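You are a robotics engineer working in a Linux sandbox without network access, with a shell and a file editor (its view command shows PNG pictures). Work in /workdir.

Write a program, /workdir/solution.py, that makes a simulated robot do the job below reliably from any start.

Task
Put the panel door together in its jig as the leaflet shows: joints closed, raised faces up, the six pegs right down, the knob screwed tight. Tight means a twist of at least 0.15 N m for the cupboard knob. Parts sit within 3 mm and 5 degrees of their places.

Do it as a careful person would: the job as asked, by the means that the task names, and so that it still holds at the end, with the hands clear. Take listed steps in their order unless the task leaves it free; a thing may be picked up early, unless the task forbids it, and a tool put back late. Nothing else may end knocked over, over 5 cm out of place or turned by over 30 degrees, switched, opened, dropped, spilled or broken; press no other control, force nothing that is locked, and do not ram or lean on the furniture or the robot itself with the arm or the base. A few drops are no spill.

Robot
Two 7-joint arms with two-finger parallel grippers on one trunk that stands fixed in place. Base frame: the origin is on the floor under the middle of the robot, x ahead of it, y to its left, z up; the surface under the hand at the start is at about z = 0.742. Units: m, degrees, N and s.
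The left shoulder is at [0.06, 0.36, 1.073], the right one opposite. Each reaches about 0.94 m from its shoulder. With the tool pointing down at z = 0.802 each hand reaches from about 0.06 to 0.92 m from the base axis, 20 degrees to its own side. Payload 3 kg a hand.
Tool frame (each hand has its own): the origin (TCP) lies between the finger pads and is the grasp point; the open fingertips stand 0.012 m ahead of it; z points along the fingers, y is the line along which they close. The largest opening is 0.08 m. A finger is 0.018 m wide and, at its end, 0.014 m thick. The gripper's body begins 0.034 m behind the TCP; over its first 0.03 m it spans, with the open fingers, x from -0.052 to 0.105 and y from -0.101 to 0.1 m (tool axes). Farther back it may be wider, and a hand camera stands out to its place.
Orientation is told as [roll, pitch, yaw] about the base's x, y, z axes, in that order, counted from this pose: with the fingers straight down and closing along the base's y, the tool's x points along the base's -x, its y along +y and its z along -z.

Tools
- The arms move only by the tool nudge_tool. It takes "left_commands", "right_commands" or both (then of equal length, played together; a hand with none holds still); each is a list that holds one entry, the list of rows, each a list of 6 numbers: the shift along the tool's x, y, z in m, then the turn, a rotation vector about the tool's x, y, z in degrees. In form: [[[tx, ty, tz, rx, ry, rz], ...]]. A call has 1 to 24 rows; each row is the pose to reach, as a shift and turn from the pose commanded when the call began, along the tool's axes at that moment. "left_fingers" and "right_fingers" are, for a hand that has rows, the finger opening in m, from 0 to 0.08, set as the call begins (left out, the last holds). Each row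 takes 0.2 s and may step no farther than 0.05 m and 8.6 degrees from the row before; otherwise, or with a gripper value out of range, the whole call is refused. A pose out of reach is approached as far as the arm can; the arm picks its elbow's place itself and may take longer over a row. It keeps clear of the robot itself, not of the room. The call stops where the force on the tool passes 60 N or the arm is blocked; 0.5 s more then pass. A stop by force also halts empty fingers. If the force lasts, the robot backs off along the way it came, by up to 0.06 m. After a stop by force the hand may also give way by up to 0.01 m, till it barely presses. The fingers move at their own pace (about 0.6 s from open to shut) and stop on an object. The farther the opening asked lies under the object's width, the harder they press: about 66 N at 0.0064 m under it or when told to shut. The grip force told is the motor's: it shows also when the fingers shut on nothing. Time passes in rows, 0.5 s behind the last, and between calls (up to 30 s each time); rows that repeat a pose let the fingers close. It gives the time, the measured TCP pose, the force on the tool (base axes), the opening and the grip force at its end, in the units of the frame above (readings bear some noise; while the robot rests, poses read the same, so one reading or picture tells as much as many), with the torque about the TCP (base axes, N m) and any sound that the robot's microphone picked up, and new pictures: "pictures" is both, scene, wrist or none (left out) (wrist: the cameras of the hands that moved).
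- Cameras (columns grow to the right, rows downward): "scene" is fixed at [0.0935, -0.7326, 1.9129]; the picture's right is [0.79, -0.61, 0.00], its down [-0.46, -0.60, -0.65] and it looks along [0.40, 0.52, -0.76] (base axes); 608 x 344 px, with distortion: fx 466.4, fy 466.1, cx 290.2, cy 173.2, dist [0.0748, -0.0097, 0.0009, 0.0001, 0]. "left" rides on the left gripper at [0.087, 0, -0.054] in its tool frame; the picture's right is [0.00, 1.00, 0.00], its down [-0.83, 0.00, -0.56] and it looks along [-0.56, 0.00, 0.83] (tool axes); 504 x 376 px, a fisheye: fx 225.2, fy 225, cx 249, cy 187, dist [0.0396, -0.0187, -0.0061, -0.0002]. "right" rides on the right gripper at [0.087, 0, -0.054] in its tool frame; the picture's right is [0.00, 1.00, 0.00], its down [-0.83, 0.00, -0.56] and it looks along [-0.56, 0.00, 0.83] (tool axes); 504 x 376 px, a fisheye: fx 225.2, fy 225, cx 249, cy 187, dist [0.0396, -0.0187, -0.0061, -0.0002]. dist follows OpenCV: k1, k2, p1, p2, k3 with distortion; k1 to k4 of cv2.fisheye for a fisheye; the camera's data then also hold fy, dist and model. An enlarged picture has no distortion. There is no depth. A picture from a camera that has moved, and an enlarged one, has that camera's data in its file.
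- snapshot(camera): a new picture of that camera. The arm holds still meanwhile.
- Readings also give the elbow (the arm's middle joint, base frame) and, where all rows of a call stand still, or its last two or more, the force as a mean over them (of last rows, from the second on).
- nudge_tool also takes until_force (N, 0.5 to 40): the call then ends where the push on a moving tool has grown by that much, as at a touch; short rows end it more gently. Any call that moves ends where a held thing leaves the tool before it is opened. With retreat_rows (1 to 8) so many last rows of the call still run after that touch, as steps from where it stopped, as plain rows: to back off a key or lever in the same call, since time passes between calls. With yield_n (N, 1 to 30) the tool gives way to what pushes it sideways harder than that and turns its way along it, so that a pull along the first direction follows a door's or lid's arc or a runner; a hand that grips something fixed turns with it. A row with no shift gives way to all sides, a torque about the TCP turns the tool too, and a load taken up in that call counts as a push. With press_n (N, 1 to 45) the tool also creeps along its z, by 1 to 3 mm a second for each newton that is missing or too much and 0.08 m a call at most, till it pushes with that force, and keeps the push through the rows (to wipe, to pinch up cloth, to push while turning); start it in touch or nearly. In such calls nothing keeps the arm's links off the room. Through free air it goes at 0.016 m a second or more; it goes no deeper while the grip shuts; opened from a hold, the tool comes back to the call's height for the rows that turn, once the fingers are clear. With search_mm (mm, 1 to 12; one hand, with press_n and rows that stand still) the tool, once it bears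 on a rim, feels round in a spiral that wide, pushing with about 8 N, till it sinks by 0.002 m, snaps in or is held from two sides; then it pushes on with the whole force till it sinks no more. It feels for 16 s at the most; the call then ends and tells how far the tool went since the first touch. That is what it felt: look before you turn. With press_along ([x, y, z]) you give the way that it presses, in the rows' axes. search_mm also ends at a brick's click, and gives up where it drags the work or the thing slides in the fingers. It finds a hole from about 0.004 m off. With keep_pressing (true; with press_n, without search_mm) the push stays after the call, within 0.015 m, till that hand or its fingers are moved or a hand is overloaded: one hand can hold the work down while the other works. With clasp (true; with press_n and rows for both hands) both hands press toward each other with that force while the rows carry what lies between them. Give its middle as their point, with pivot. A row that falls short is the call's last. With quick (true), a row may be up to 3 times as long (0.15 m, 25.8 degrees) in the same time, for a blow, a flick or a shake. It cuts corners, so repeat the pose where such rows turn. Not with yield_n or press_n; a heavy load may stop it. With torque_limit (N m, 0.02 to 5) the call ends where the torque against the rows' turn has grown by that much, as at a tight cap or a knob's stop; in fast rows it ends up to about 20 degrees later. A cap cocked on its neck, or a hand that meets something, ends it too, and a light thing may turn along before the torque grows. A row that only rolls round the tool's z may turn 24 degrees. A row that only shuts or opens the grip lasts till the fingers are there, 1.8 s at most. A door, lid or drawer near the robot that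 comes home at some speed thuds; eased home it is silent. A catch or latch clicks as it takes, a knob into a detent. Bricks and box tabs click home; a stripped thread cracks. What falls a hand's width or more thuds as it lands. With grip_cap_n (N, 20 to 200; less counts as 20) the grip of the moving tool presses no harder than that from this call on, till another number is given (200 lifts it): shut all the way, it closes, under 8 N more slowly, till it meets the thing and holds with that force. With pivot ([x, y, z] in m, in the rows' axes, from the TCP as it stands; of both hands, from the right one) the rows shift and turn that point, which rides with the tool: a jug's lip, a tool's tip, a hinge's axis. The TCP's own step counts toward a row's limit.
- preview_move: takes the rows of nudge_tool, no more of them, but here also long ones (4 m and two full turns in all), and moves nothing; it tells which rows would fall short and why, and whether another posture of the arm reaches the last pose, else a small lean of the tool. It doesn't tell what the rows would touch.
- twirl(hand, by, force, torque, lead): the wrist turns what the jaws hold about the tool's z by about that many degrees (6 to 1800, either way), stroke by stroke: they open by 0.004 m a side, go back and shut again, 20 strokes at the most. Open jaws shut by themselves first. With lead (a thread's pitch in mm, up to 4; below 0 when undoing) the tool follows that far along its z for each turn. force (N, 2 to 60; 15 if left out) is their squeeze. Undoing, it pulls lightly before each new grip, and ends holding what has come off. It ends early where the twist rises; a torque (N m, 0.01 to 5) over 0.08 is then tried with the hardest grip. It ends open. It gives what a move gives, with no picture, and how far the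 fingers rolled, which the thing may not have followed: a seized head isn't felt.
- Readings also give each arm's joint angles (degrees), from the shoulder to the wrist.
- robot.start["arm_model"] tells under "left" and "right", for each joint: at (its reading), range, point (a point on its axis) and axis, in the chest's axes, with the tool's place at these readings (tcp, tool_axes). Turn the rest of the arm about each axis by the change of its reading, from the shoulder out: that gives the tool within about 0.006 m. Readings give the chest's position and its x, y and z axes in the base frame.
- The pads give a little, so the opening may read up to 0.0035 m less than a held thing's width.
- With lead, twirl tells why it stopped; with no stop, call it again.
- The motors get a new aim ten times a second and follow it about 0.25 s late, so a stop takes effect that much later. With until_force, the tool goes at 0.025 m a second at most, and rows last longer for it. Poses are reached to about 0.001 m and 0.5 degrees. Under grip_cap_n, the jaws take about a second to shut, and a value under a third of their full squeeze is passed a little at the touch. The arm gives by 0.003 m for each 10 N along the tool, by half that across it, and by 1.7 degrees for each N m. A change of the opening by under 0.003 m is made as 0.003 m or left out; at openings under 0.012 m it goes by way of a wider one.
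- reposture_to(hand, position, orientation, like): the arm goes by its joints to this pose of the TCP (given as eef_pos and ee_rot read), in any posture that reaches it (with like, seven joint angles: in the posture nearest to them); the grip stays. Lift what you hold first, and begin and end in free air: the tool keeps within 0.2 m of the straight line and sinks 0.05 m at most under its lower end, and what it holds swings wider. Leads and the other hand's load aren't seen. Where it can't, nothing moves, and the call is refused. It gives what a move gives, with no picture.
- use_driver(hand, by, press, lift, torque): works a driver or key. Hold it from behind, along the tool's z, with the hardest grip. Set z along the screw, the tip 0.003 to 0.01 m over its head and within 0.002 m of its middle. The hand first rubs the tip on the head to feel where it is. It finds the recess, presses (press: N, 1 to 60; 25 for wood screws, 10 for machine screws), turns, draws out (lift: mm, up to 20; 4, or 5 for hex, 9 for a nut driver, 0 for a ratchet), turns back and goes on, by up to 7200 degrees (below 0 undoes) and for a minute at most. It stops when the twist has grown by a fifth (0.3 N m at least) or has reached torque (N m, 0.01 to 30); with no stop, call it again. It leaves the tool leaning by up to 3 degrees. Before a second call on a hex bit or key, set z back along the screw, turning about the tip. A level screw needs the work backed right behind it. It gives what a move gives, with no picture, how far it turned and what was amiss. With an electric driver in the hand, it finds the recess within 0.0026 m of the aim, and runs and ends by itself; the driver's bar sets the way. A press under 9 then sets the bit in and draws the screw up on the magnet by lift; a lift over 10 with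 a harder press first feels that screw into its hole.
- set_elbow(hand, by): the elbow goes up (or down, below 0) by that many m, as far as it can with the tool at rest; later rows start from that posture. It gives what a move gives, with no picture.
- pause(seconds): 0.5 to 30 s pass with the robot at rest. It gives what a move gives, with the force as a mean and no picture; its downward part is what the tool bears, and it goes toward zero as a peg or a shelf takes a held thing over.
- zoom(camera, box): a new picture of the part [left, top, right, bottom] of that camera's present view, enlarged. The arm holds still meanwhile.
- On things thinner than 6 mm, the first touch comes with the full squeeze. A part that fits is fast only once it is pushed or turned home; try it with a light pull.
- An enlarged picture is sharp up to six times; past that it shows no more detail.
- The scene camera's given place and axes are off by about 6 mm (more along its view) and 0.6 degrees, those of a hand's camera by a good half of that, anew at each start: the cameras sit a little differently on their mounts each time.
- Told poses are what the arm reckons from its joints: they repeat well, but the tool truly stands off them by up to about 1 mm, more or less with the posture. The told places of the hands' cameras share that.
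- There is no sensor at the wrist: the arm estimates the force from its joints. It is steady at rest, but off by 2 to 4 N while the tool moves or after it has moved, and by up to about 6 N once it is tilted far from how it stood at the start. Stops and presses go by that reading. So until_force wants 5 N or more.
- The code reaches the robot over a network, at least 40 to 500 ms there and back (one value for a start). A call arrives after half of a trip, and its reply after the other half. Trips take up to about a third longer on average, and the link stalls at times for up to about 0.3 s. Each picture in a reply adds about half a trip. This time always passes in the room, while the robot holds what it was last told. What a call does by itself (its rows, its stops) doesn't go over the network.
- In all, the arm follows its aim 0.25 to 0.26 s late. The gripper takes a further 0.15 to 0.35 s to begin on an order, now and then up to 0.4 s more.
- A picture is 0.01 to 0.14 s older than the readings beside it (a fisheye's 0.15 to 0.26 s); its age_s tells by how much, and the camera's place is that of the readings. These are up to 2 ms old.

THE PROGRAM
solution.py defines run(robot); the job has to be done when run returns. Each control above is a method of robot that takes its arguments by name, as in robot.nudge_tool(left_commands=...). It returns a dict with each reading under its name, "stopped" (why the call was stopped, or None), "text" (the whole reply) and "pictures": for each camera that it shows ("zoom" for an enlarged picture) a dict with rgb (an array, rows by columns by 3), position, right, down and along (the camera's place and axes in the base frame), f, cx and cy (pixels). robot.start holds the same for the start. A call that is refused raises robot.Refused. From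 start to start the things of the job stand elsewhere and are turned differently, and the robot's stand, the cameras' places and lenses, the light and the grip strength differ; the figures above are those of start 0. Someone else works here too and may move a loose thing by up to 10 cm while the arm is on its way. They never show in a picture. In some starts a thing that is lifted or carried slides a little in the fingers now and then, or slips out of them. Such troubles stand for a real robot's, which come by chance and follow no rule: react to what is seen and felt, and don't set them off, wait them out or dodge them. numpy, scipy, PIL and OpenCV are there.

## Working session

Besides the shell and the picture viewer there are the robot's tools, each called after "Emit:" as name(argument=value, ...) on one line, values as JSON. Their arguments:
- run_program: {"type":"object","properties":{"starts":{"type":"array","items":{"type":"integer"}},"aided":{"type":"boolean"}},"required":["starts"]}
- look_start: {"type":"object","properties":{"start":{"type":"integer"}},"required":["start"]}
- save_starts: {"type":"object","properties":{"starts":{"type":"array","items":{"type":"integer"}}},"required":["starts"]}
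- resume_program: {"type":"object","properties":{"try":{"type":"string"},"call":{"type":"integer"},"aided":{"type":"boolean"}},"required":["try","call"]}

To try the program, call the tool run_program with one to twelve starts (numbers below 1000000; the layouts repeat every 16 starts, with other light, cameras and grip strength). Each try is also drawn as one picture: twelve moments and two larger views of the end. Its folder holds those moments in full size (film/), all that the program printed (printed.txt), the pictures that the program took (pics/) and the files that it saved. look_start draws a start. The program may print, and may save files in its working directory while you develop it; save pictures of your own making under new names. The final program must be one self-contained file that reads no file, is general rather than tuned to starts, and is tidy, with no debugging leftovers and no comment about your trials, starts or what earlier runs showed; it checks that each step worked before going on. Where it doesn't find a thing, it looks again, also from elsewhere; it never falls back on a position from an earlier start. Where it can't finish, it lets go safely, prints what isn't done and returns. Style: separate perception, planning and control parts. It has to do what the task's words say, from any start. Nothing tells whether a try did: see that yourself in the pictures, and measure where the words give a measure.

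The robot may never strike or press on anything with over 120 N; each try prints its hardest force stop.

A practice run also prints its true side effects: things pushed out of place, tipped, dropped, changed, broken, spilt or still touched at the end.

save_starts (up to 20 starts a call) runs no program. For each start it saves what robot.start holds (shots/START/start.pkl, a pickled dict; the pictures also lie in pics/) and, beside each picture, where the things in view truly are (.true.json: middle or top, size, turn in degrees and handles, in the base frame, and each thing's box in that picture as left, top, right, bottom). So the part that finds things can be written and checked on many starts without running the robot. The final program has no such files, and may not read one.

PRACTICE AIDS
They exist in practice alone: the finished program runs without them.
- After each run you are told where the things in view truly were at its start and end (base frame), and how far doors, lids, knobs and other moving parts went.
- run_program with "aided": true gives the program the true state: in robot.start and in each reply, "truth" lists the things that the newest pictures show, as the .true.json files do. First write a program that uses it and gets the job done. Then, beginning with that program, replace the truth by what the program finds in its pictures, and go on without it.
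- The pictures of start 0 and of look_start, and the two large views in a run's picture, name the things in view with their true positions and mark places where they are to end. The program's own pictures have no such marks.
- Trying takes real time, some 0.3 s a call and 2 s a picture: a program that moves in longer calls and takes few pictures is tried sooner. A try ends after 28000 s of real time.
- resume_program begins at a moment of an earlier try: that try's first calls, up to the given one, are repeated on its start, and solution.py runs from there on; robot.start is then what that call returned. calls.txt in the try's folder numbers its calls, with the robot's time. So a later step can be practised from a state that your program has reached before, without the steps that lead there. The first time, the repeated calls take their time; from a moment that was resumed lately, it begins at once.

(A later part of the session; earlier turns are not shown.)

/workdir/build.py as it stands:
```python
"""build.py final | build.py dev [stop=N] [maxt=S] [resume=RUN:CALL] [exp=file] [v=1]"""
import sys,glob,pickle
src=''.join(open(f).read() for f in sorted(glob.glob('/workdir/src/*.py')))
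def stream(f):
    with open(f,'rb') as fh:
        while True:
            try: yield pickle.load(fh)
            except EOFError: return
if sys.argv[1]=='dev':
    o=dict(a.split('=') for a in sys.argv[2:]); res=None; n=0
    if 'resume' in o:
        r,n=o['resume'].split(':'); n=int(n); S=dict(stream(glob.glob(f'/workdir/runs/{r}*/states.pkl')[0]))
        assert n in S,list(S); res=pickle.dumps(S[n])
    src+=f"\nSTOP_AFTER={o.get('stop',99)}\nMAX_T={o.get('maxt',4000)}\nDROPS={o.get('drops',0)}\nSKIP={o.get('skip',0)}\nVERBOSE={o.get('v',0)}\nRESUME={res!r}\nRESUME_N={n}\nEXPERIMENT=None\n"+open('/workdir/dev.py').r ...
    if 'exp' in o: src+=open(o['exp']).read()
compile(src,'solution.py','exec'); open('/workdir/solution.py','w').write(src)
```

Emit:
run_program(starts=[144,145,146,147,148,149,150,151,152,153,154,155])

```text
start 144: the program ran to its end; ended at 1007 s after 554 calls; force stops 0; side effects: none; picture: runs/034_start144/film.png
truly, at the start (base frame, m): knob stile middle [0.475, 0.08, 0.769], turned -91.0 degrees; end rail middle [0.652, 0.516, 0.764], turned 83.0 degrees; lock rail middle [0.577, 0.168, 0.764], turned -38.0 degrees; end rail middle [0.539, 0.335, 0.764], turned -116.0 degrees; short raised panel middle [0.719, -0.152, 0.763], turned -91.0 degrees; short raised panel middle [0.59, -0.119, 0.763], turned -47.0 degrees; short muntin middle [0.491, -0.264, 0.764], turned 150.0 degrees; long raised panel middle [0.753, -0.291, 0.763], turned 25.0 degrees; long raised panel middle [0.626, -0.285, 0.763], turned -91.0 degrees; long muntin middle [0.599, -0.02, 0.764], turned 167.0 degrees; drawbore peg middle [0.705, 0.421, 0.776], turned -91.0 degrees; drawbore peg middle [0.704, 0.379, 0.776], turned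 -91.0 degrees; drawbore peg middle [0.703, 0.302, 0.774], turned -112.0 degrees; drawbore peg middle [0.772, 0.496, 0.774], turned 20.0 degrees; drawbore peg middle [0.746, 0.378, 0.776], turned -91.0 degrees; drawbore peg middle [0.77, 0.321, 0.774], turned 125.0 degrees
truly, at the end (base frame, m): knob stile middle [0.597, 0.077, 0.769], turned -91.0 degrees; end rail middle [0.671, -0.054, 0.764], turned 89.0 degrees; lock rail middle [0.673, 0.096, 0.764], turned -91.0 degrees; end rail middle [0.675, 0.206, 0.764], turned -91.0 degrees; short raised panel middle [0.638, 0.154, 0.763], turned -91.0 degrees; short raised panel middle [0.71, 0.152, 0.763], turned -91.0 degrees; short muntin middle [0.674, 0.153, 0.764], turned 89.0 degrees; long raised panel middle [0.636, 0.02, 0.763], turned 89.0 degrees; long raised panel middle [0.707, 0.019, 0.763], turned -91.0 degrees; long muntin middle [0.672, 0.019, 0.764], turned -91.0 degrees; drawbore peg middle [0.599, 0.097, 0.774], turned -103.0 degrees; drawbore peg middle [0.596, -0.052, 0.774], turned -102.0 degrees; drawbore peg middle [0.744, -0.055, 0.774], turned -102.0 degrees; drawbore peg middle [0.601, 0.207, 0.774], turned 10.0 degrees; drawbore peg middle [0.749, 0.205, 0.774], turned -92.0 degrees; drawbore peg middle [0.747, 0.095, 0.774], turned 123.0 degrees
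The door is together.

start 145: the program ran to its end; ended at 1095 s after 578 calls; force stops 0; side effects: none; picture: runs/034_start145/film.png
truly, at the start (base frame, m): knob stile middle [0.535, 0.133, 0.76], turned -91.0 degrees; end rail middle [0.596, 0.512, 0.755], turned 36.0 degrees; lock rail middle [0.685, 0.191, 0.755], turned -23.0 degrees; end rail middle [0.63, 0.36, 0.755], turned 89.0 degrees; short raised panel middle [0.778, -0.099, 0.754], turned -91.0 degrees; short raised panel middle [0.688, -0.097, 0.754], turned -91.0 degrees; short muntin middle [0.567, -0.224, 0.755], turned 146.0 degrees; long raised panel middle [0.835, -0.241, 0.754], turned 139.0 degrees; long raised panel middle [0.686, -0.231, 0.754], turned -91.0 degrees; long muntin middle [0.668, 0.024, 0.755], turned 17.0 degrees; drawbore peg middle [0.764, 0.474, 0.767], turned -91.0 degrees; drawbore peg middle [0.764, 0.432, 0.767], turned -91.0 degrees; drawbore peg middle [0.715, 0.406, 0.765], turned -20.0 degrees; drawbore peg middle [0.806, 0.474, 0.767], turned -91.0 degrees; drawbore peg middle [0.806, 0.432, 0.767], turned -91.0 degrees; drawbore peg middle [0.805, 0.39, 0.767], turned -91.0 degrees
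truly, at the end (base frame, m): knob stile middle [0.657, 0.13, 0.76], turned -91.0 degrees; end rail middle [0.731, -0.001, 0.755], turned 89.0 degrees; lock rail middle [0.733, 0.149, 0.755], turned -91.0 degrees; end rail middle [0.735, 0.259, 0.755], turned -91.0 degrees; short raised panel middle [0.698, 0.207, 0.754], turned -90.0 degrees; short raised panel middle [0.77, 0.206, 0.754], turned -91.0 degrees; short muntin middle [0.734, 0.206, 0.755], turned 89.0 degrees; long raised panel middle [0.696, 0.073, 0.754], turned 89.0 degrees; long raised panel middle [0.768, 0.072, 0.754], turned -91.0 degrees; long muntin middle [0.732, 0.072, 0.755], turned 89.0 degrees; drawbore peg middle [0.659, 0.15, 0.765], turned -83.0 degrees; drawbore peg middle [0.657, 0.0, 0.765], turned -79.0 degrees; drawbore peg middle [0.807, 0.148, 0.765], turned -21.0 degrees; drawbore peg middle [0.661, 0.26, 0.765], turned -80.0 degrees; drawbore peg middle [0.809, 0.258, 0.765], turned -96.0 degrees; drawbore peg middle [0.805, -0.001, 0.765], turned -62.0 degrees
Setback: the lock rail was not where it had been.
The door is together.

start 146: the program ran to its end; ended at 960 s after 565 calls; force stops 0; side effects: none; picture: runs/034_start146/film.png
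truly, at the start (base frame, m): knob stile middle [0.523, 0.207, 0.77], turned -83.0 degrees; end rail middle [0.527, 0.658, 0.763], turned 58.0 degrees; lock rail middle [0.539, 0.504, 0.765], turned -90.0 degrees; end rail middle [0.635, 0.395, 0.765], turned 105.0 degrees; short raised panel middle [0.795, 0.009, 0.764], turned -83.0 degrees; short raised panel middle [0.69, 0.109, 0.764], turned 116.0 degrees; short muntin middle [0.647, 0.271, 0.765], turned -113.0 degrees; long raised panel middle [0.861, -0.081, 0.764], turned 21.0 degrees; long raised panel middle [0.721, -0.134, 0.764], turned -83.0 degrees; long muntin middle [0.694, -0.037, 0.765], turned -166.0 degrees; drawbore peg middle [0.706, 0.576, 0.777], turned -83.0 degrees; drawbore peg middle [0.71, 0.534, 0.777], turned -83.0 degrees; drawbore peg middle [0.74, 0.46, 0.775], turned -107.0 degrees; drawbore peg middle [0.737, 0.668, 0.775], turned 130.0 degrees; drawbore peg middle [0.752, 0.539, 0.777], turned -83.0 degrees; drawbore peg middle [0.757, 0.497, 0.777], turned -83.0 degrees
truly, at the end (base frame, m): knob stile middle [0.644, 0.222, 0.77], turned -83.0 degrees; end rail middle [0.735, 0.101, 0.765], turned 97.0 degrees; lock rail middle [0.717, 0.25, 0.765], turned -83.0 degrees; end rail middle [0.704, 0.359, 0.765], turned -83.0 degrees; short raised panel middle [0.746, 0.311, 0.764], turned -83.0 degrees; short raised panel middle [0.675, 0.302, 0.764], turned 97.0 degrees; short muntin middle [0.711, 0.307, 0.765], turned -83.0 degrees; long raised panel middle [0.691, 0.169, 0.764], turned 96.0 degrees; long raised panel middle [0.762, 0.178, 0.764], turned -83.0 degrees; long muntin middle [0.726, 0.173, 0.765], turned -83.0 degrees; drawbore peg middle [0.643, 0.242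, 0.775], turned -72.0 degrees; drawbore peg middle [0.661, 0.093, 0.775], turned -72.0 degrees; drawbore peg middle [0.808, 0.109, 0.775], turned -95.0 degrees; drawbore peg middle [0.63, 0.351, 0.775], turned 130.0 degrees; drawbore peg middle [0.777, 0.368, 0.775], turned -75.0 degrees; drawbore peg middle [0.79, 0.259, 0.775], turned -72.0 degrees
The door is together.

start 147: the program ran to its end; ended at 1094 s after 628 calls; force stops 0; side effects: none; picture: runs/034_start147/film.png
truly, at the start (base frame, m): knob stile middle [0.564, 0.082, 0.766], turned -91.0 degrees; end rail middle [0.663, 0.407, 0.761], turned 67.0 degrees; lock rail middle [0.618, 0.292, 0.761], turned -85.0 degrees; end rail middle [0.736, 0.109, 0.761], turned 150.0 degrees; short raised panel middle [0.806, -0.151, 0.76], turned -91.0 degrees; short raised panel middle [0.665, -0.161, 0.76], turned 148.0 degrees; short muntin middle [0.75, -0.045, 0.761], turned 177.0 degrees; long raised panel middle [0.859, -0.351, 0.76], turned 130.0 degrees; long raised panel middle [0.714, -0.283, 0.76], turned -91.0 degrees; long muntin middle [0.572, -0.212, 0.761], turned -79.0 degrees; drawbore peg middle [0.769, 0.427, 0.771], turned 11.0 degrees; drawbore peg middle [0.794, 0.38, 0.773], turned -91.0 degrees; drawbore peg middle [0.793, 0.338, 0.773], turned -91.0 degrees; drawbore peg middle [0.816, 0.468, 0.771], turned -35.0 degrees; drawbore peg middle [0.871, 0.364, 0.771], turned 102.0 degrees; drawbore peg middle [0.835, 0.337, 0.773], turned -91.0 degrees
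truly, at the end (base frame, m): knob stile middle [0.688, 0.079, 0.766], turned -91.0 degrees; end rail middle [0.761, -0.053, 0.761], turned 89.0 degrees; lock rail middle [0.764, 0.097, 0.761], turned -91.0 degrees; end rail middle [0.766, 0.207, 0.761], turned -91.0 degrees; short raised panel middle [0.729, 0.155, 0.76], turned -91.0 degrees; short raised panel middle [0.8, 0.154, 0.76], turned 89.0 degrees; short muntin middle [0.765, 0.154, 0.761], turned -91.0 degrees; long raised panel middle [0.727, 0.021, 0.76], turned 89.0 degrees; long raised panel middle [0.798, 0.02, 0.76], turned -91.0 degrees; long muntin middle [0.763, 0.02, 0.761], turned -91.0 degrees; drawbore peg middle [0.69, 0.098, 0.771], turned 9.0 degrees; drawbore peg middle [0.687, -0.052, 0.771], turned -102.0 degrees; drawbore peg middle [0.838, 0.096, 0.771], turned -93.0 degrees; drawbore peg middle [0.692, 0.208, 0.771], turned -35.0 degrees; drawbore peg middle [0.84, 0.206, 0.771], turned 100.0 degrees; drawbore peg middle [0.835, -0.054, 0.771], turned -148.0 degrees
Setback: the long muntin did not go home.
The door is together.

start 148: the program ran to its end; ended at 1179 s after 689 calls; force stops 0; side effects: none; picture: runs/034_start148/film.png
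truly, at the start (base frame, m): knob stile middle [0.405, 0.166, 0.768], turned -84.0 degrees; end rail middle [0.522, 0.603, 0.763], turned 76.0 degrees; lock rail middle [0.458, 0.402, 0.763], turned 98.0 degrees; end rail middle [0.53, 0.262, 0.763], turned 167.0 degrees; short raised panel middle [0.676, -0.034, 0.762], turned -84.0 degrees; short raised panel middle [0.609, -0.119, 0.762], turned -90.0 degrees; short muntin middle [0.491, 0.083, 0.763], turned 34.0 degrees; long raised panel middle [0.691, -0.167, 0.762], turned -84.0 degrees; long raised panel middle [0.605, -0.27, 0.76], turned -68.0 degrees; long muntin middle [0.445, -0.174, 0.763], turned -74.0 degrees; drawbore peg middle [0.59, 0.533, 0.775], turned -84.0 degrees; drawbore peg middle [0.594, 0.492, 0.775], turned -84.0 degrees; drawbore peg middle [0.595, 0.332, 0.773], turned 69.0 degrees; drawbore peg middle [0.631, 0.538, 0.775], turned -84.0 degrees; drawbore peg middle [0.636, 0.496, 0.775], turned -84.0 degrees; drawbore peg middle [0.65, 0.382, 0.773], turned -87.0 degrees
truly, at the end (base frame, m): knob stile middle [0.526, 0.18, 0.768], turned -84.0 degrees; end rail middle [0.616, 0.059, 0.763], turned 96.0 degrees; lock rail middle [0.599, 0.208, 0.763], turned 96.0 degrees; end rail middle [0.587, 0.318, 0.763], turned -84.0 degrees; short raised panel middle [0.629, 0.269, 0.762], turned -84.0 degrees; short raised panel middle [0.558, 0.261, 0.762], turned -84.0 degrees; short muntin middle [0.593, 0.265, 0.763], turned -84.0 degrees; long raised panel middle [0.642, 0.136, 0.762], turned -84.0 degrees; long raised panel middle [0.572, 0.128, 0.762], turned -84.0 degrees; long muntin middle [0.607, 0.132, 0.763], turned -84.0 degrees; drawbore peg middle [0.542, 0.051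, 0.773], turned -72.0 degrees; drawbore peg middle [0.66, 0.325, 0.773], turned -73.0 degrees; drawbore peg middle [0.513, 0.31, 0.773], turned 130.0 degrees; drawbore peg middle [0.525, 0.2, 0.773], turned -72.0 degrees; drawbore peg middle [0.673, 0.216, 0.773], turned -76.0 degrees; drawbore peg middle [0.689, 0.067, 0.773], turned -72.0 degrees
Setback: the peg slipped out of the fingers.
Setback: the peg cannot be got at.
The door is together.

start 149: the program ran to its end; ended at 1102 s after 637 calls; force stops 0; side effects: none; picture: runs/034_start149/film.png
truly, at the start (base frame, m): knob stile middle [0.463, 0.037, 0.764], turned -91.0 degrees; end rail middle [0.567, 0.45, 0.759], turned 86.0 degrees; lock rail middle [0.558, 0.336, 0.759], turned -91.0 degrees; end rail middle [0.542, 0.252, 0.759], turned -78.0 degrees; short raised panel middle [0.707, -0.193, 0.758], turned -91.0 degrees; short raised panel middle [0.607, -0.147, 0.758], turned 12.0 degrees; short muntin middle [0.616, 0.041, 0.759], turned -152.0 degrees; long raised panel middle [0.706, -0.327, 0.758], turned -91.0 degrees; long raised panel middle [0.633, -0.347, 0.758], turned -90.0 degrees; long muntin middle [0.501, -0.363, 0.759], turned 54.0 degrees; drawbore peg middle [0.657, 0.407, 0.769], turned 62.0 degrees; drawbore peg middle [0.69, 0.338, 0.771], turned -91.0 degrees; drawbore peg middle [0.687, 0.247, 0.769], turned -94.0 degrees; drawbore peg middle [0.72, 0.441, 0.769], turned -69.0 degrees; drawbore peg middle [0.732, 0.338, 0.771], turned -91.0 degrees; drawbore peg middle [0.731, 0.296, 0.771], turned -91.0 degrees
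truly, at the end (base frame, m): knob stile middle [0.585, 0.036, 0.764], turned -91.0 degrees; end rail middle [0.66, -0.094, 0.759], turned 89.0 degrees; lock rail middle [0.661, 0.056, 0.759], turned -91.0 degrees; end rail middle [0.662, 0.166, 0.759], turned -91.0 degrees; short raised panel middle [0.626, 0.113, 0.758], turned -91.0 degrees; short raised panel middle [0.698, 0.112, 0.758], turned 89.0 degrees; short muntin middle [0.662, 0.113, 0.759], turned 89.0 degrees; long raised panel middle [0.625, -0.02, 0.758], turned -91.0 degrees; long raised panel middle [0.696, -0.022, 0.758], turned -91.0 degrees; long muntin middle [0.66, -0.021, 0.759], turned 89.0 degrees; drawbore peg middle [0.587, 0.057, 0.769], turned 56.0 degrees; drawbore peg middle [0.585, -0.093, 0.769], turned -79.0 degrees; drawbore peg middle [0.733, -0.096, 0.769], turned -102.0 degrees; drawbore peg middle [0.588, 0.167, 0.769], turned -79.0 degrees; drawbore peg middle [0.736, 0.165, 0.769], turned -102.0 degrees; drawbore peg middle [0.735, 0.055, 0.769], turned -91.0 degrees
Setback: the end rail was not where it had been.
Setback: the long panel did not go home.
The door is together.

start 150: the program ran to its end; ended at 1218 s after 654 calls; force stops 2, the hardest at 60 N; side effects: none; picture: runs/034_start150/film.png
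truly, at the start (base frame, m): knob stile middle [0.385, 0.073, 0.758], turned 95.0 degrees; end rail middle [0.478, 0.559, 0.753], turned -83.0 degrees; lock rail middle [0.476, 0.483, 0.753], turned 88.0 degrees; end rail middle [0.429, 0.366, 0.753], turned -91.0 degrees; short raised panel middle [0.643, -0.092, 0.752], turned -87.0 degrees; short raised panel middle [0.542, -0.099, 0.752], turned -114.0 degrees; short muntin middle [0.521, 0.039, 0.753], turned 80.0 degrees; long raised panel middle [0.698, -0.212, 0.752], turned 23.0 degrees; long raised panel middle [0.543, -0.279, 0.752], turned -107.0 degrees; long muntin middle [0.424, -0.238, 0.753], turned -87.0 degrees; drawbore peg middle [0.593, 0.479, 0.765], turned -87.0 degrees; drawbore peg middle [0.595, 0.437, 0.765], turned -87.0 degrees; drawbore peg middle [0.578, 0.372, 0.763], turned -91.0 degrees; drawbore peg middle [0.614, 0.581, 0.751], turned -99.0 degrees; drawbore peg middle [0.637, 0.439, 0.765], turned -87.0 degrees; drawbore peg middle [0.639, 0.397, 0.765], turned -87.0 degrees
truly, at the end (base frame, m): knob stile middle [0.507, 0.13, 0.758], turned -87.0 degrees; end rail middle [0.589, 0.004, 0.753], turned 93.0 degrees; lock rail middle [0.582, 0.154, 0.753], turned 93.0 degrees; end rail middle [0.577, 0.264, 0.753], turned -87.0 degrees; short raised panel middle [0.544, 0.209, 0.752], turned -88.0 degrees; short raised panel middle [0.615, 0.212, 0.752], turned -87.0 degrees; short muntin middle [0.579, 0.21, 0.753], turned 92.0 degrees; long raised panel middle [0.549, 0.075, 0.752], turned 93.0 degrees; long raised panel middle [0.622, 0.078, 0.752], turned -87.0 degrees; long muntin middle [0.586, 0.077, 0.753], turned -87.0 degrees; drawbore peg middle [0.507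, 0.15, 0.763], turned -76.0 degrees; drawbore peg middle [0.514, 0.0, 0.763], turned -76.0 degrees; drawbore peg middle [0.662, 0.007, 0.763], turned -89.0 degrees; drawbore peg middle [0.502, 0.26, 0.763], turned -99.0 degrees; drawbore peg middle [0.65, 0.267, 0.763], turned -85.0 degrees; drawbore peg middle [0.656, 0.157, 0.763], turned -81.0 degrees
Setback: the end rail was not where it had been.
Setback: the long panel did not go home.
Setback: the knob stile did not go home.
The door is together.

start 151: the program ran to its end; ended at 1291 s after 656 calls; force stops 0; side effects: none; picture: runs/034_start151/film.png
truly, at the start (base frame, m): knob stile middle [0.513, -0.029, 0.76], turned -76.0 degrees; end rail middle [0.748, 0.428, 0.755], turned 60.0 degrees; lock rail middle [0.56, 0.307, 0.755], turned -91.0 degrees; end rail middle [0.559, 0.235, 0.755], turned 89.0 degrees; short raised panel middle [0.708, -0.223, 0.754], turned -91.0 degrees; short raised panel middle [0.618, -0.222, 0.754], turned -91.0 degrees; short muntin middle [0.648, 0.031, 0.755], turned -100.0 degrees; long raised panel middle [0.761, -0.364, 0.754], turned -78.0 degrees; long raised panel middle [0.629, -0.4, 0.754], turned 91.0 degrees; long muntin middle [0.479, -0.407, 0.755], turned -33.0 degrees; drawbore peg middle [0.692, 0.35, 0.767], turned -91.0 degrees; drawbore peg middle [0.692, 0.308, 0.767], turned -91.0 degrees; drawbore peg middle [0.646, 0.168, 0.765], turned 123.0 degrees; drawbore peg middle [0.734, 0.349, 0.767], turned -91.0 degrees; drawbore peg middle [0.734, 0.307, 0.767], turned -91.0 degrees; drawbore peg middle [0.756, 0.225, 0.765], turned -12.0 degrees
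truly, at the end (base frame, m): knob stile middle [0.585, 0.006, 0.76], turned -91.0 degrees; end rail middle [0.659, -0.125, 0.755], turned 89.0 degrees; lock rail middle [0.661, 0.025, 0.755], turned -91.0 degrees; end rail middle [0.663, 0.135, 0.755], turned -91.0 degrees; short raised panel middle [0.627, 0.082, 0.754], turned -91.0 degrees; short raised panel middle [0.698, 0.081, 0.754], turned -91.0 degrees; short muntin middle [0.663, 0.081, 0.755], turned -91.0 degrees; long raised panel middle [0.624, -0.052, 0.754], turned -91.0 degrees; long raised panel middle [0.696, -0.053, 0.754], turned 89.0 degrees; long muntin middle [0.661, -0.053, 0.755], turned -91.0 degrees; drawbore peg middle [0.587, 0.026, 0.765], turned -79.0 degrees; drawbore peg middle [0.585, -0.124, 0.765], turned -102.0 degrees; drawbore peg middle [0.735, 0.024, 0.765], turned 123.0 degrees; drawbore peg middle [0.589, 0.136, 0.765], turned -102.0 degrees; drawbore peg middle [0.736, 0.134, 0.765], turned -102.0 degrees; drawbore peg middle [0.733, -0.126, 0.765], turned -34.0 degrees
Setback: the fingers met something behind the short panel.
The door is together.

start 152: the program ran to its end; ended at 1220 s after 559 calls; force stops 0; side effects: none; picture: runs/034_start152/film.png
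truly, at the start (base frame, m): knob stile middle [0.508, 0.058, 0.773], turned -96.0 degrees; end rail middle [0.463, 0.498, 0.768], turned -25.0 degrees; lock rail middle [0.53, 0.374, 0.768], turned -87.0 degrees; end rail middle [0.641, 0.164, 0.768], turned 24.0 degrees; short raised panel middle [0.709, -0.146, 0.767], turned -87.0 degrees; short raised panel middle [0.614, -0.172, 0.767], turned -176.0 degrees; short muntin middle [0.616, 0.021, 0.768], turned 31.0 degrees; long raised panel middle [0.719, -0.303, 0.767], turned 100.0 degrees; long raised panel middle [0.635, -0.36, 0.767], turned -92.0 degrees; long muntin middle [0.498, -0.324, 0.768], turned 123.0 degrees; drawbore peg middle [0.66, 0.425, 0.78], turned -87.0 degrees; drawbore peg middle [0.662, 0.383, 0.78], turned -87.0 degrees; drawbore peg middle [0.664, 0.341, 0.78], turned -87.0 degrees; drawbore peg middle [0.693, 0.518, 0.778], turned 37.0 degrees; drawbore peg middle [0.704, 0.385, 0.78], turned -87.0 degrees; drawbore peg middle [0.706, 0.343, 0.78], turned -87.0 degrees
truly, at the end (base frame, m): knob stile middle [0.573, 0.077, 0.773], turned -87.0 degrees; end rail middle [0.654, -0.05, 0.768], turned 92.0 degrees; lock rail middle [0.648, 0.1, 0.768], turned -88.0 degrees; end rail middle [0.643, 0.21, 0.768], turned -88.0 degrees; short raised panel middle [0.609, 0.156, 0.767], turned -88.0 degrees; short raised panel middle [0.68, 0.159, 0.767], turned -88.0 degrees; short muntin middle [0.644, 0.158, 0.768], turned -88.0 degrees; long raised panel middle [0.686, 0.025, 0.767], turned 93.0 degrees; long raised panel middle [0.615, 0.022, 0.767], turned -87.0 degrees; long muntin middle [0.65, 0.024, 0.768], turned 93.0 degrees; drawbore peg middle [0.574, 0.098, 0.778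], turned -76.0 degrees; drawbore peg middle [0.58, -0.052, 0.778], turned -76.0 degrees; drawbore peg middle [0.722, 0.103, 0.778], turned -76.0 degrees; drawbore peg middle [0.569, 0.207, 0.778], turned 36.0 degrees; drawbore peg middle [0.717, 0.212, 0.778], turned -76.0 degrees; drawbore peg middle [0.728, -0.047, 0.778], turned -76.0 degrees
The door is together.

start 153: the program ran to its end; ended at 1080 s after 561 calls; force stops 0; side effects: none; picture: runs/034_start153/film.png
truly, at the start (base frame, m): knob stile middle [0.535, -0.022, 0.768], turned 136.0 degrees; end rail middle [0.539, 0.391, 0.763], turned 79.0 degrees; lock rail middle [0.531, 0.278, 0.763], turned -91.0 degrees; end rail middle [0.572, 0.17, 0.763], turned 109.0 degrees; short raised panel middle [0.68, -0.252, 0.762], turned -91.0 degrees; short raised panel middle [0.59, -0.251, 0.762], turned -91.0 degrees; short muntin middle [0.469, -0.321, 0.763], turned -7.0 degrees; long raised panel middle [0.737, -0.428, 0.762], turned 48.0 degrees; long raised panel middle [0.588, -0.385, 0.762], turned -91.0 degrees; long muntin middle [0.447, -0.465, 0.762], turned -132.0 degrees; drawbore peg middle [0.657, 0.362, 0.773], turned 81.0 degrees; drawbore peg middle [0.663, 0.279, 0.775], turned -91.0 degrees; drawbore peg middle [0.663, 0.237, 0.775], turned -91.0 degrees; drawbore peg middle [0.726, 0.38, 0.773], turned 37.0 degrees; drawbore peg middle [0.705, 0.279, 0.775], turned -91.0 degrees; drawbore peg middle [0.705, 0.237, 0.775], turned -91.0 degrees
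truly, at the end (base frame, m): knob stile middle [0.557, -0.022, 0.768], turned -91.0 degrees; end rail middle [0.631, -0.153, 0.763], turned 89.0 degrees; lock rail middle [0.633, -0.003, 0.763], turned -91.0 degrees; end rail middle [0.635, 0.107, 0.763], turned -91.0 degrees; short raised panel middle [0.599, 0.054, 0.762], turned -91.0 degrees; short raised panel middle [0.67, 0.053, 0.762], turned -91.0 degrees; short muntin middle [0.634, 0.053, 0.763], turned 89.0 degrees; long raised panel middle [0.596, -0.08, 0.762], turned 89.0 degrees; long raised panel middle [0.667, -0.081, 0.762], turned -91.0 degrees; long muntin middle [0.632, -0.081, 0.763], turned -91.0 degrees; drawbore peg middle [0.559, -0.002, 0.773], turned 78.0 degrees; drawbore peg middle [0.557, -0.152, 0.773], turned -124.0 degrees; drawbore peg middle [0.707, -0.005, 0.773], turned -97.0 degrees; drawbore peg middle [0.561, 0.108, 0.773], turned 33.0 degrees; drawbore peg middle [0.708, 0.106, 0.773], turned -93.0 degrees; drawbore peg middle [0.705, -0.155, 0.773], turned -102.0 degrees
Setback: the end rail slipped out of the fingers.
The door is together.

start 154: the program ran to its end; ended at 1053 s after 536 calls; force stops 1, the hardest at 60 N; side effects: none; picture: runs/034_start154/film.png
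truly, at the start (base frame, m): knob stile middle [0.483, 0.051, 0.761], turned -91.0 degrees; end rail middle [0.675, 0.486, 0.756], turned 67.0 degrees; lock rail middle [0.561, 0.294, 0.756], turned -97.0 degrees; end rail middle [0.566, 0.149, 0.756], turned -167.0 degrees; short raised panel middle [0.726, -0.181, 0.755], turned -91.0 degrees; short raised panel middle [0.647, -0.186, 0.755], turned 79.0 degrees; short muntin middle [0.556, -0.139, 0.756], turned 86.0 degrees; long raised panel middle [0.769, -0.386, 0.755], turned -121.0 degrees; long raised panel middle [0.634, -0.313, 0.755], turned -91.0 degrees; long muntin middle [0.47, -0.348, 0.756], turned 75.0 degrees; drawbore peg middle [0.713, 0.393, 0.768], turned -91.0 degrees; drawbore peg middle [0.712, 0.351, 0.768], turned -91.0 degrees; drawbore peg middle [0.701, 0.272, 0.766], turned -112.0 degrees; drawbore peg middle [0.785, 0.385, 0.766], turned 51.0 degrees; drawbore peg middle [0.754, 0.35, 0.768], turned -91.0 degrees; drawbore peg middle [0.753, 0.308, 0.768], turned -91.0 degrees
truly, at the end (base frame, m): knob stile middle [0.605, 0.05, 0.761], turned -91.0 degrees; end rail middle [0.678, -0.082, 0.756], turned 89.0 degrees; lock rail middle [0.681, 0.068, 0.756], turned -91.0 degrees; end rail middle [0.683, 0.178, 0.756], turned -91.0 degrees; short raised panel middle [0.646, 0.125, 0.755], turned -91.0 degrees; short raised panel middle [0.717, 0.125, 0.755], turned 89.0 degrees; short muntin middle [0.682, 0.125, 0.756], turned 89.0 degrees; long raised panel middle [0.645, -0.009, 0.755], turned -91.0 degrees; long raised panel middle [0.716, -0.01, 0.755], turned -91.0 degrees; long muntin middle [0.68, -0.009, 0.756], turned 89.0 degrees; drawbore peg middle [0.607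, 0.069, 0.766], turned -80.0 degrees; drawbore peg middle [0.604, -0.081, 0.766], turned -102.0 degrees; drawbore peg middle [0.752, -0.083, 0.766], turned -112.0 degrees; drawbore peg middle [0.609, 0.179, 0.766], turned 55.0 degrees; drawbore peg middle [0.756, 0.177, 0.766], turned -102.0 degrees; drawbore peg middle [0.755, 0.067, 0.766], turned -93.0 degrees
The door is together.

start 155: the program ran to its end; ended at 1115 s after 618 calls; force stops 0; side effects: none; picture: runs/034_start155/film.png
truly, at the start (base frame, m): knob stile middle [0.494, 0.107, 0.761], turned -96.0 degrees; end rail middle [0.576, 0.475, 0.756], turned 159.0 degrees; lock rail middle [0.775, 0.516, 0.756], turned -95.0 degrees; end rail middle [0.62, 0.243, 0.756], turned -155.0 degrees; short raised panel middle [0.714, -0.146, 0.755], turned -96.0 degrees; short raised panel middle [0.628, -0.055, 0.755], turned 26.0 degrees; short muntin middle [0.615, 0.04, 0.756], turned 5.0 degrees; long raised panel middle [0.763, -0.243, 0.755], turned 175.0 degrees; long raised panel middle [0.61, -0.27, 0.755], turned -96.0 degrees; long muntin middle [0.504, -0.194, 0.756], turned 171.0 degrees; drawbore peg middle [0.754, 0.426, 0.768], turned -96.0 degrees; drawbore peg middle [0.749, 0.384, 0.768], turned -96.0 degrees; drawbore peg middle [0.717, 0.239, 0.766], turned 91.0 degrees; drawbore peg middle [0.796, 0.421, 0.768], turned -96.0 degrees; drawbore peg middle [0.791, 0.38, 0.768], turned -96.0 degrees; drawbore peg middle [0.786, 0.338, 0.768], turned -96.0 degrees
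truly, at the end (base frame, m): knob stile middle [0.615, 0.093, 0.761], turned -96.0 degrees; end rail middle [0.676, -0.044, 0.756], turned 84.0 degrees; lock rail middle [0.692, 0.105, 0.756], turned -96.0 degrees; end rail middle [0.704, 0.214, 0.756], turned -96.0 degrees; short raised panel middle [0.662, 0.165, 0.755], turned -96.0 degrees; short raised panel middle [0.733, 0.158, 0.755], turned -96.0 degrees; short muntin middle [0.698, 0.162, 0.756], turned -96.0 degrees; long raised panel middle [0.648, 0.032, 0.755], turned -96.0 degrees; long raised panel middle [0.718, 0.025, 0.755], turned -96.0 degrees; long muntin middle [0.683, 0.028, 0.756], turned 84.0 degrees; drawbore peg middle [0.619, 0.113, 0.766], turned -130.0 degrees; drawbore peg middle [0.602, -0.036, 0.766], turned -107.0 degrees; drawbore peg middle [0.766, 0.097, 0.766], turned 83.0 degrees; drawbore peg middle [0.63, 0.222, 0.766], turned -107.0 degrees; drawbore peg middle [0.777, 0.206, 0.766], turned -108.0 degrees; drawbore peg middle [0.749, -0.052, 0.766], turned -107.0 degrees
The door is together.
```

```bash
cd /workdir; ls runs/034_start150 runs/034_start150/film; sed -n 1,6p runs/034_start150/calls.txt | cut -c1-300; for s in $(seq 144 155); do echo -n "$s: "; grep -c twirl runs/034_start$s/calls.txt | tr '\n' ' '; grep twirl runs/034_start$s/calls.txt | tail -1 | cut -c1-250; done; grep -n -i "force" runs/034_start150/calls.txt runs/034_start154/calls.txt | grep -v until_force | cut -c1-260 | head
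```

```text
runs/034_start150:
calls.txt
film
film.png
pics
printed.txt
solution.py

runs/034_start150/film:
00_0s.png
01_48s.png
02_77s.png
03_150s.png
04_212s.png
05_293s.png
06_383s.png
07_534s.png
08_730s.png
09_948s.png
10_1090s.png
11_1218s.png
1 4.4 s nudge_tool
2 7.8 s nudge_tool
3 8.0 s snapshot
4 8.3 s zoom
5 11.8 s nudge_tool
6 12.0 s snapshot
144: 7 534 981.2 s twirl
145: 6 558 1065.7 s twirl
146: 6 545 932.5 s twirl
147: 7 608 1069.7 s twirl
148: 7 649 1123.1 s twirl
149: 7 608 1060.0 s twirl
150: 7 626 1175.1 s twirl
151: 7 630 1250.7 s twirl
152: 6 526 1161.0 s twirl
153: 6 535 1039.6 s twirl
154: 6 510 1011.5 s twirl
155: 7 598 1089.1 s twirl
```

View /workdir/runs/034_start150/film.png

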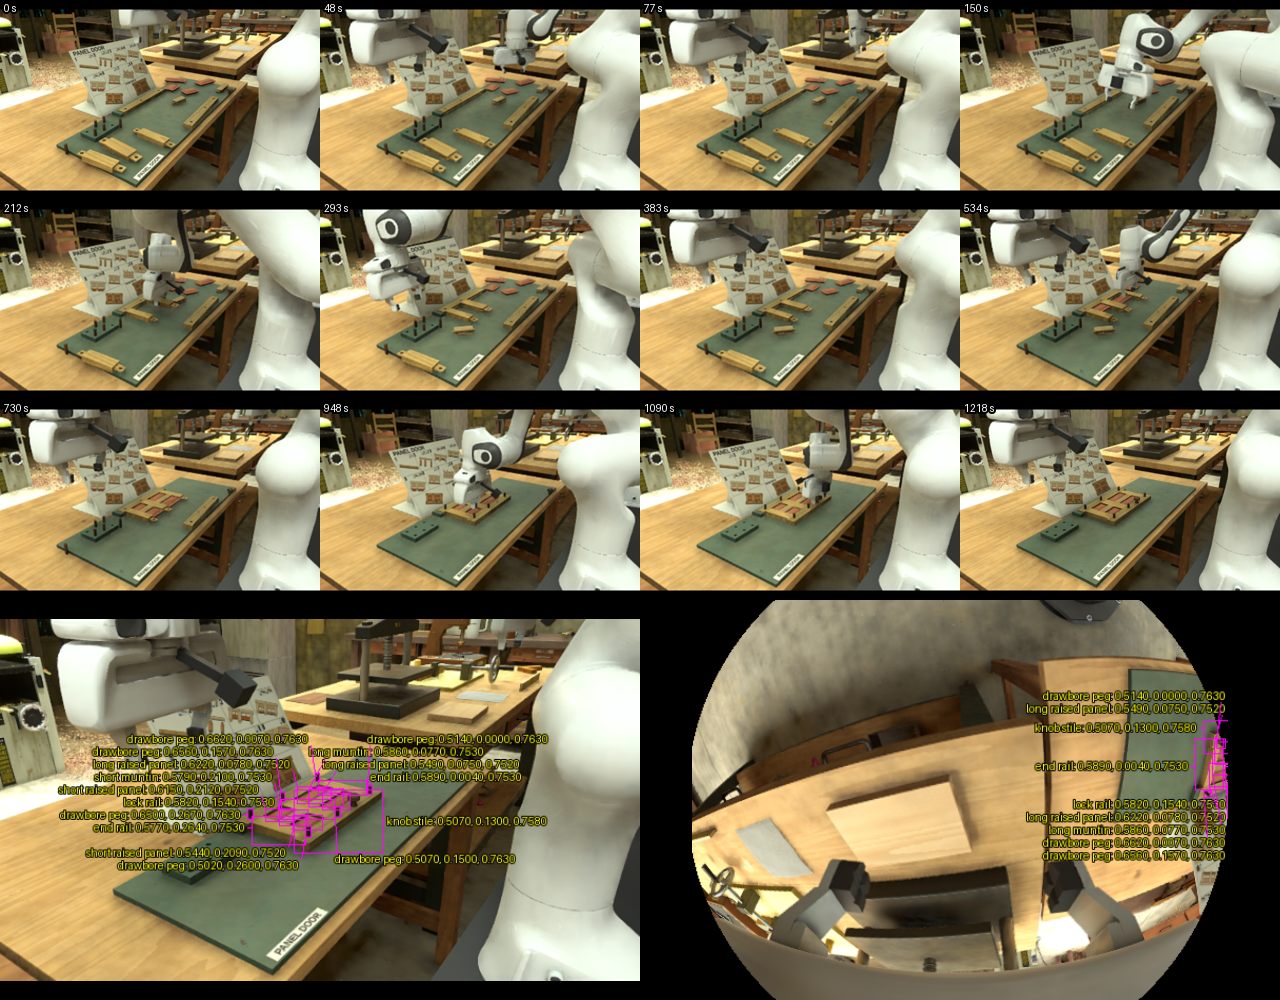

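```bash
cd /workdir && ls runs/034_start150/pics | tail -8; ls runs/034_start150/pics | wc -l; grep -v -E "(nudge_tool|snapshot|zoom|twirl|pause|set_elbow)$" runs/034_start150/calls.txt | cut -c1-160 | awk '{$1="";$2="";print}' | sort | uniq -c | sort -rn | head
cat > ends.py <<'EOF'
import glob,sys
from PIL import Image,ImageDraw
run=sys.argv[1]; k=int(sys.argv[2]); ds=sorted(glob.glob(f'runs/{run}_*'))
S=390; W=Image.new('RGB',(4*S,S*((len(ds)+3)//4)))
for i,d in enumerate(ds):
    f=sorted(glob.glob(d+'/pics/*zoom*.png')+glob.glob(d+'/pics/*zoom*.jpg'))[k]
    im=Image.open(f).convert('RGB').rotate(180).resize((S,S),Image.LANCZOS); ImageDraw.Draw(im).text((4,4),d[9:]+' '+f.split('/')[-1],fill=(255,255,0))
    W.paste(im,(S*(i%4),S*(i//4)))
W.save('pics/ends.png')
EOF
python ends.py 034 -1
```

```text
686_left.json
686_left.png
687_zoom.json
687_zoom.png
701_left.json
701_left.png
702_zoom.json
702_zoom.png
390
      1   s reposture_to
```

View /workdir/pics/ends.png

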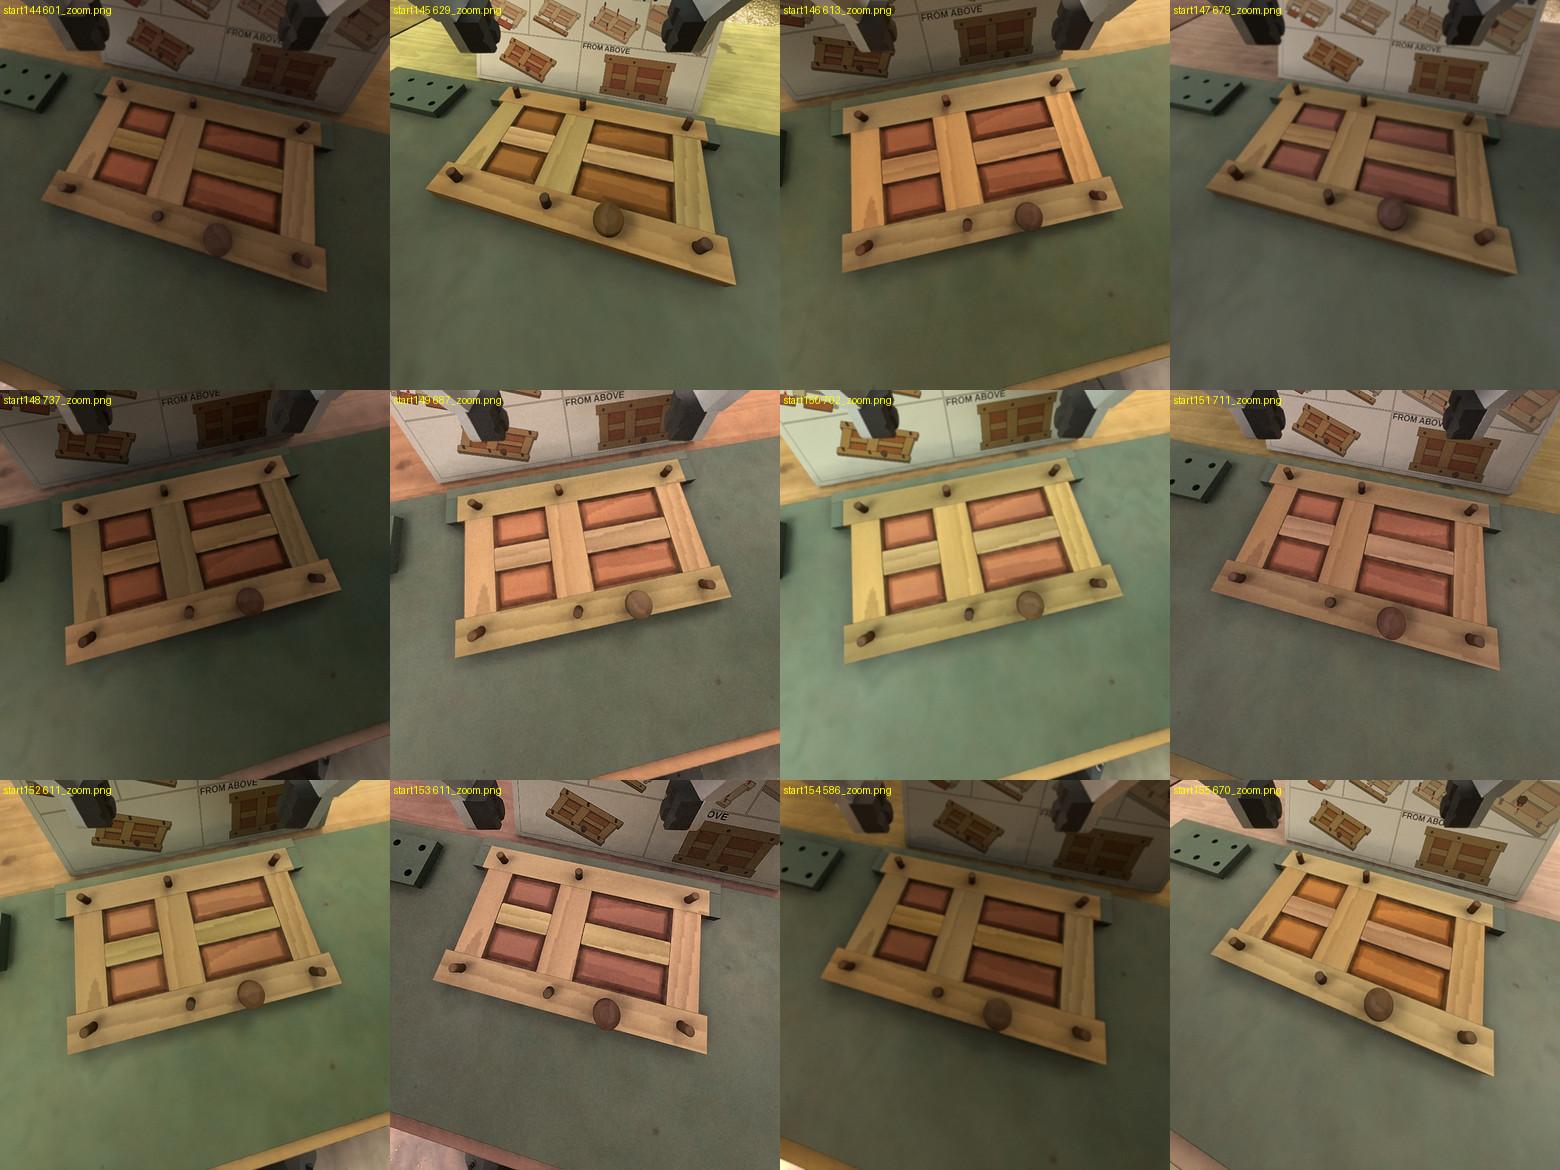

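```bash
cd /workdir && cp solution.py final_034.py && python build.py dev
```

```text
(no output)
```

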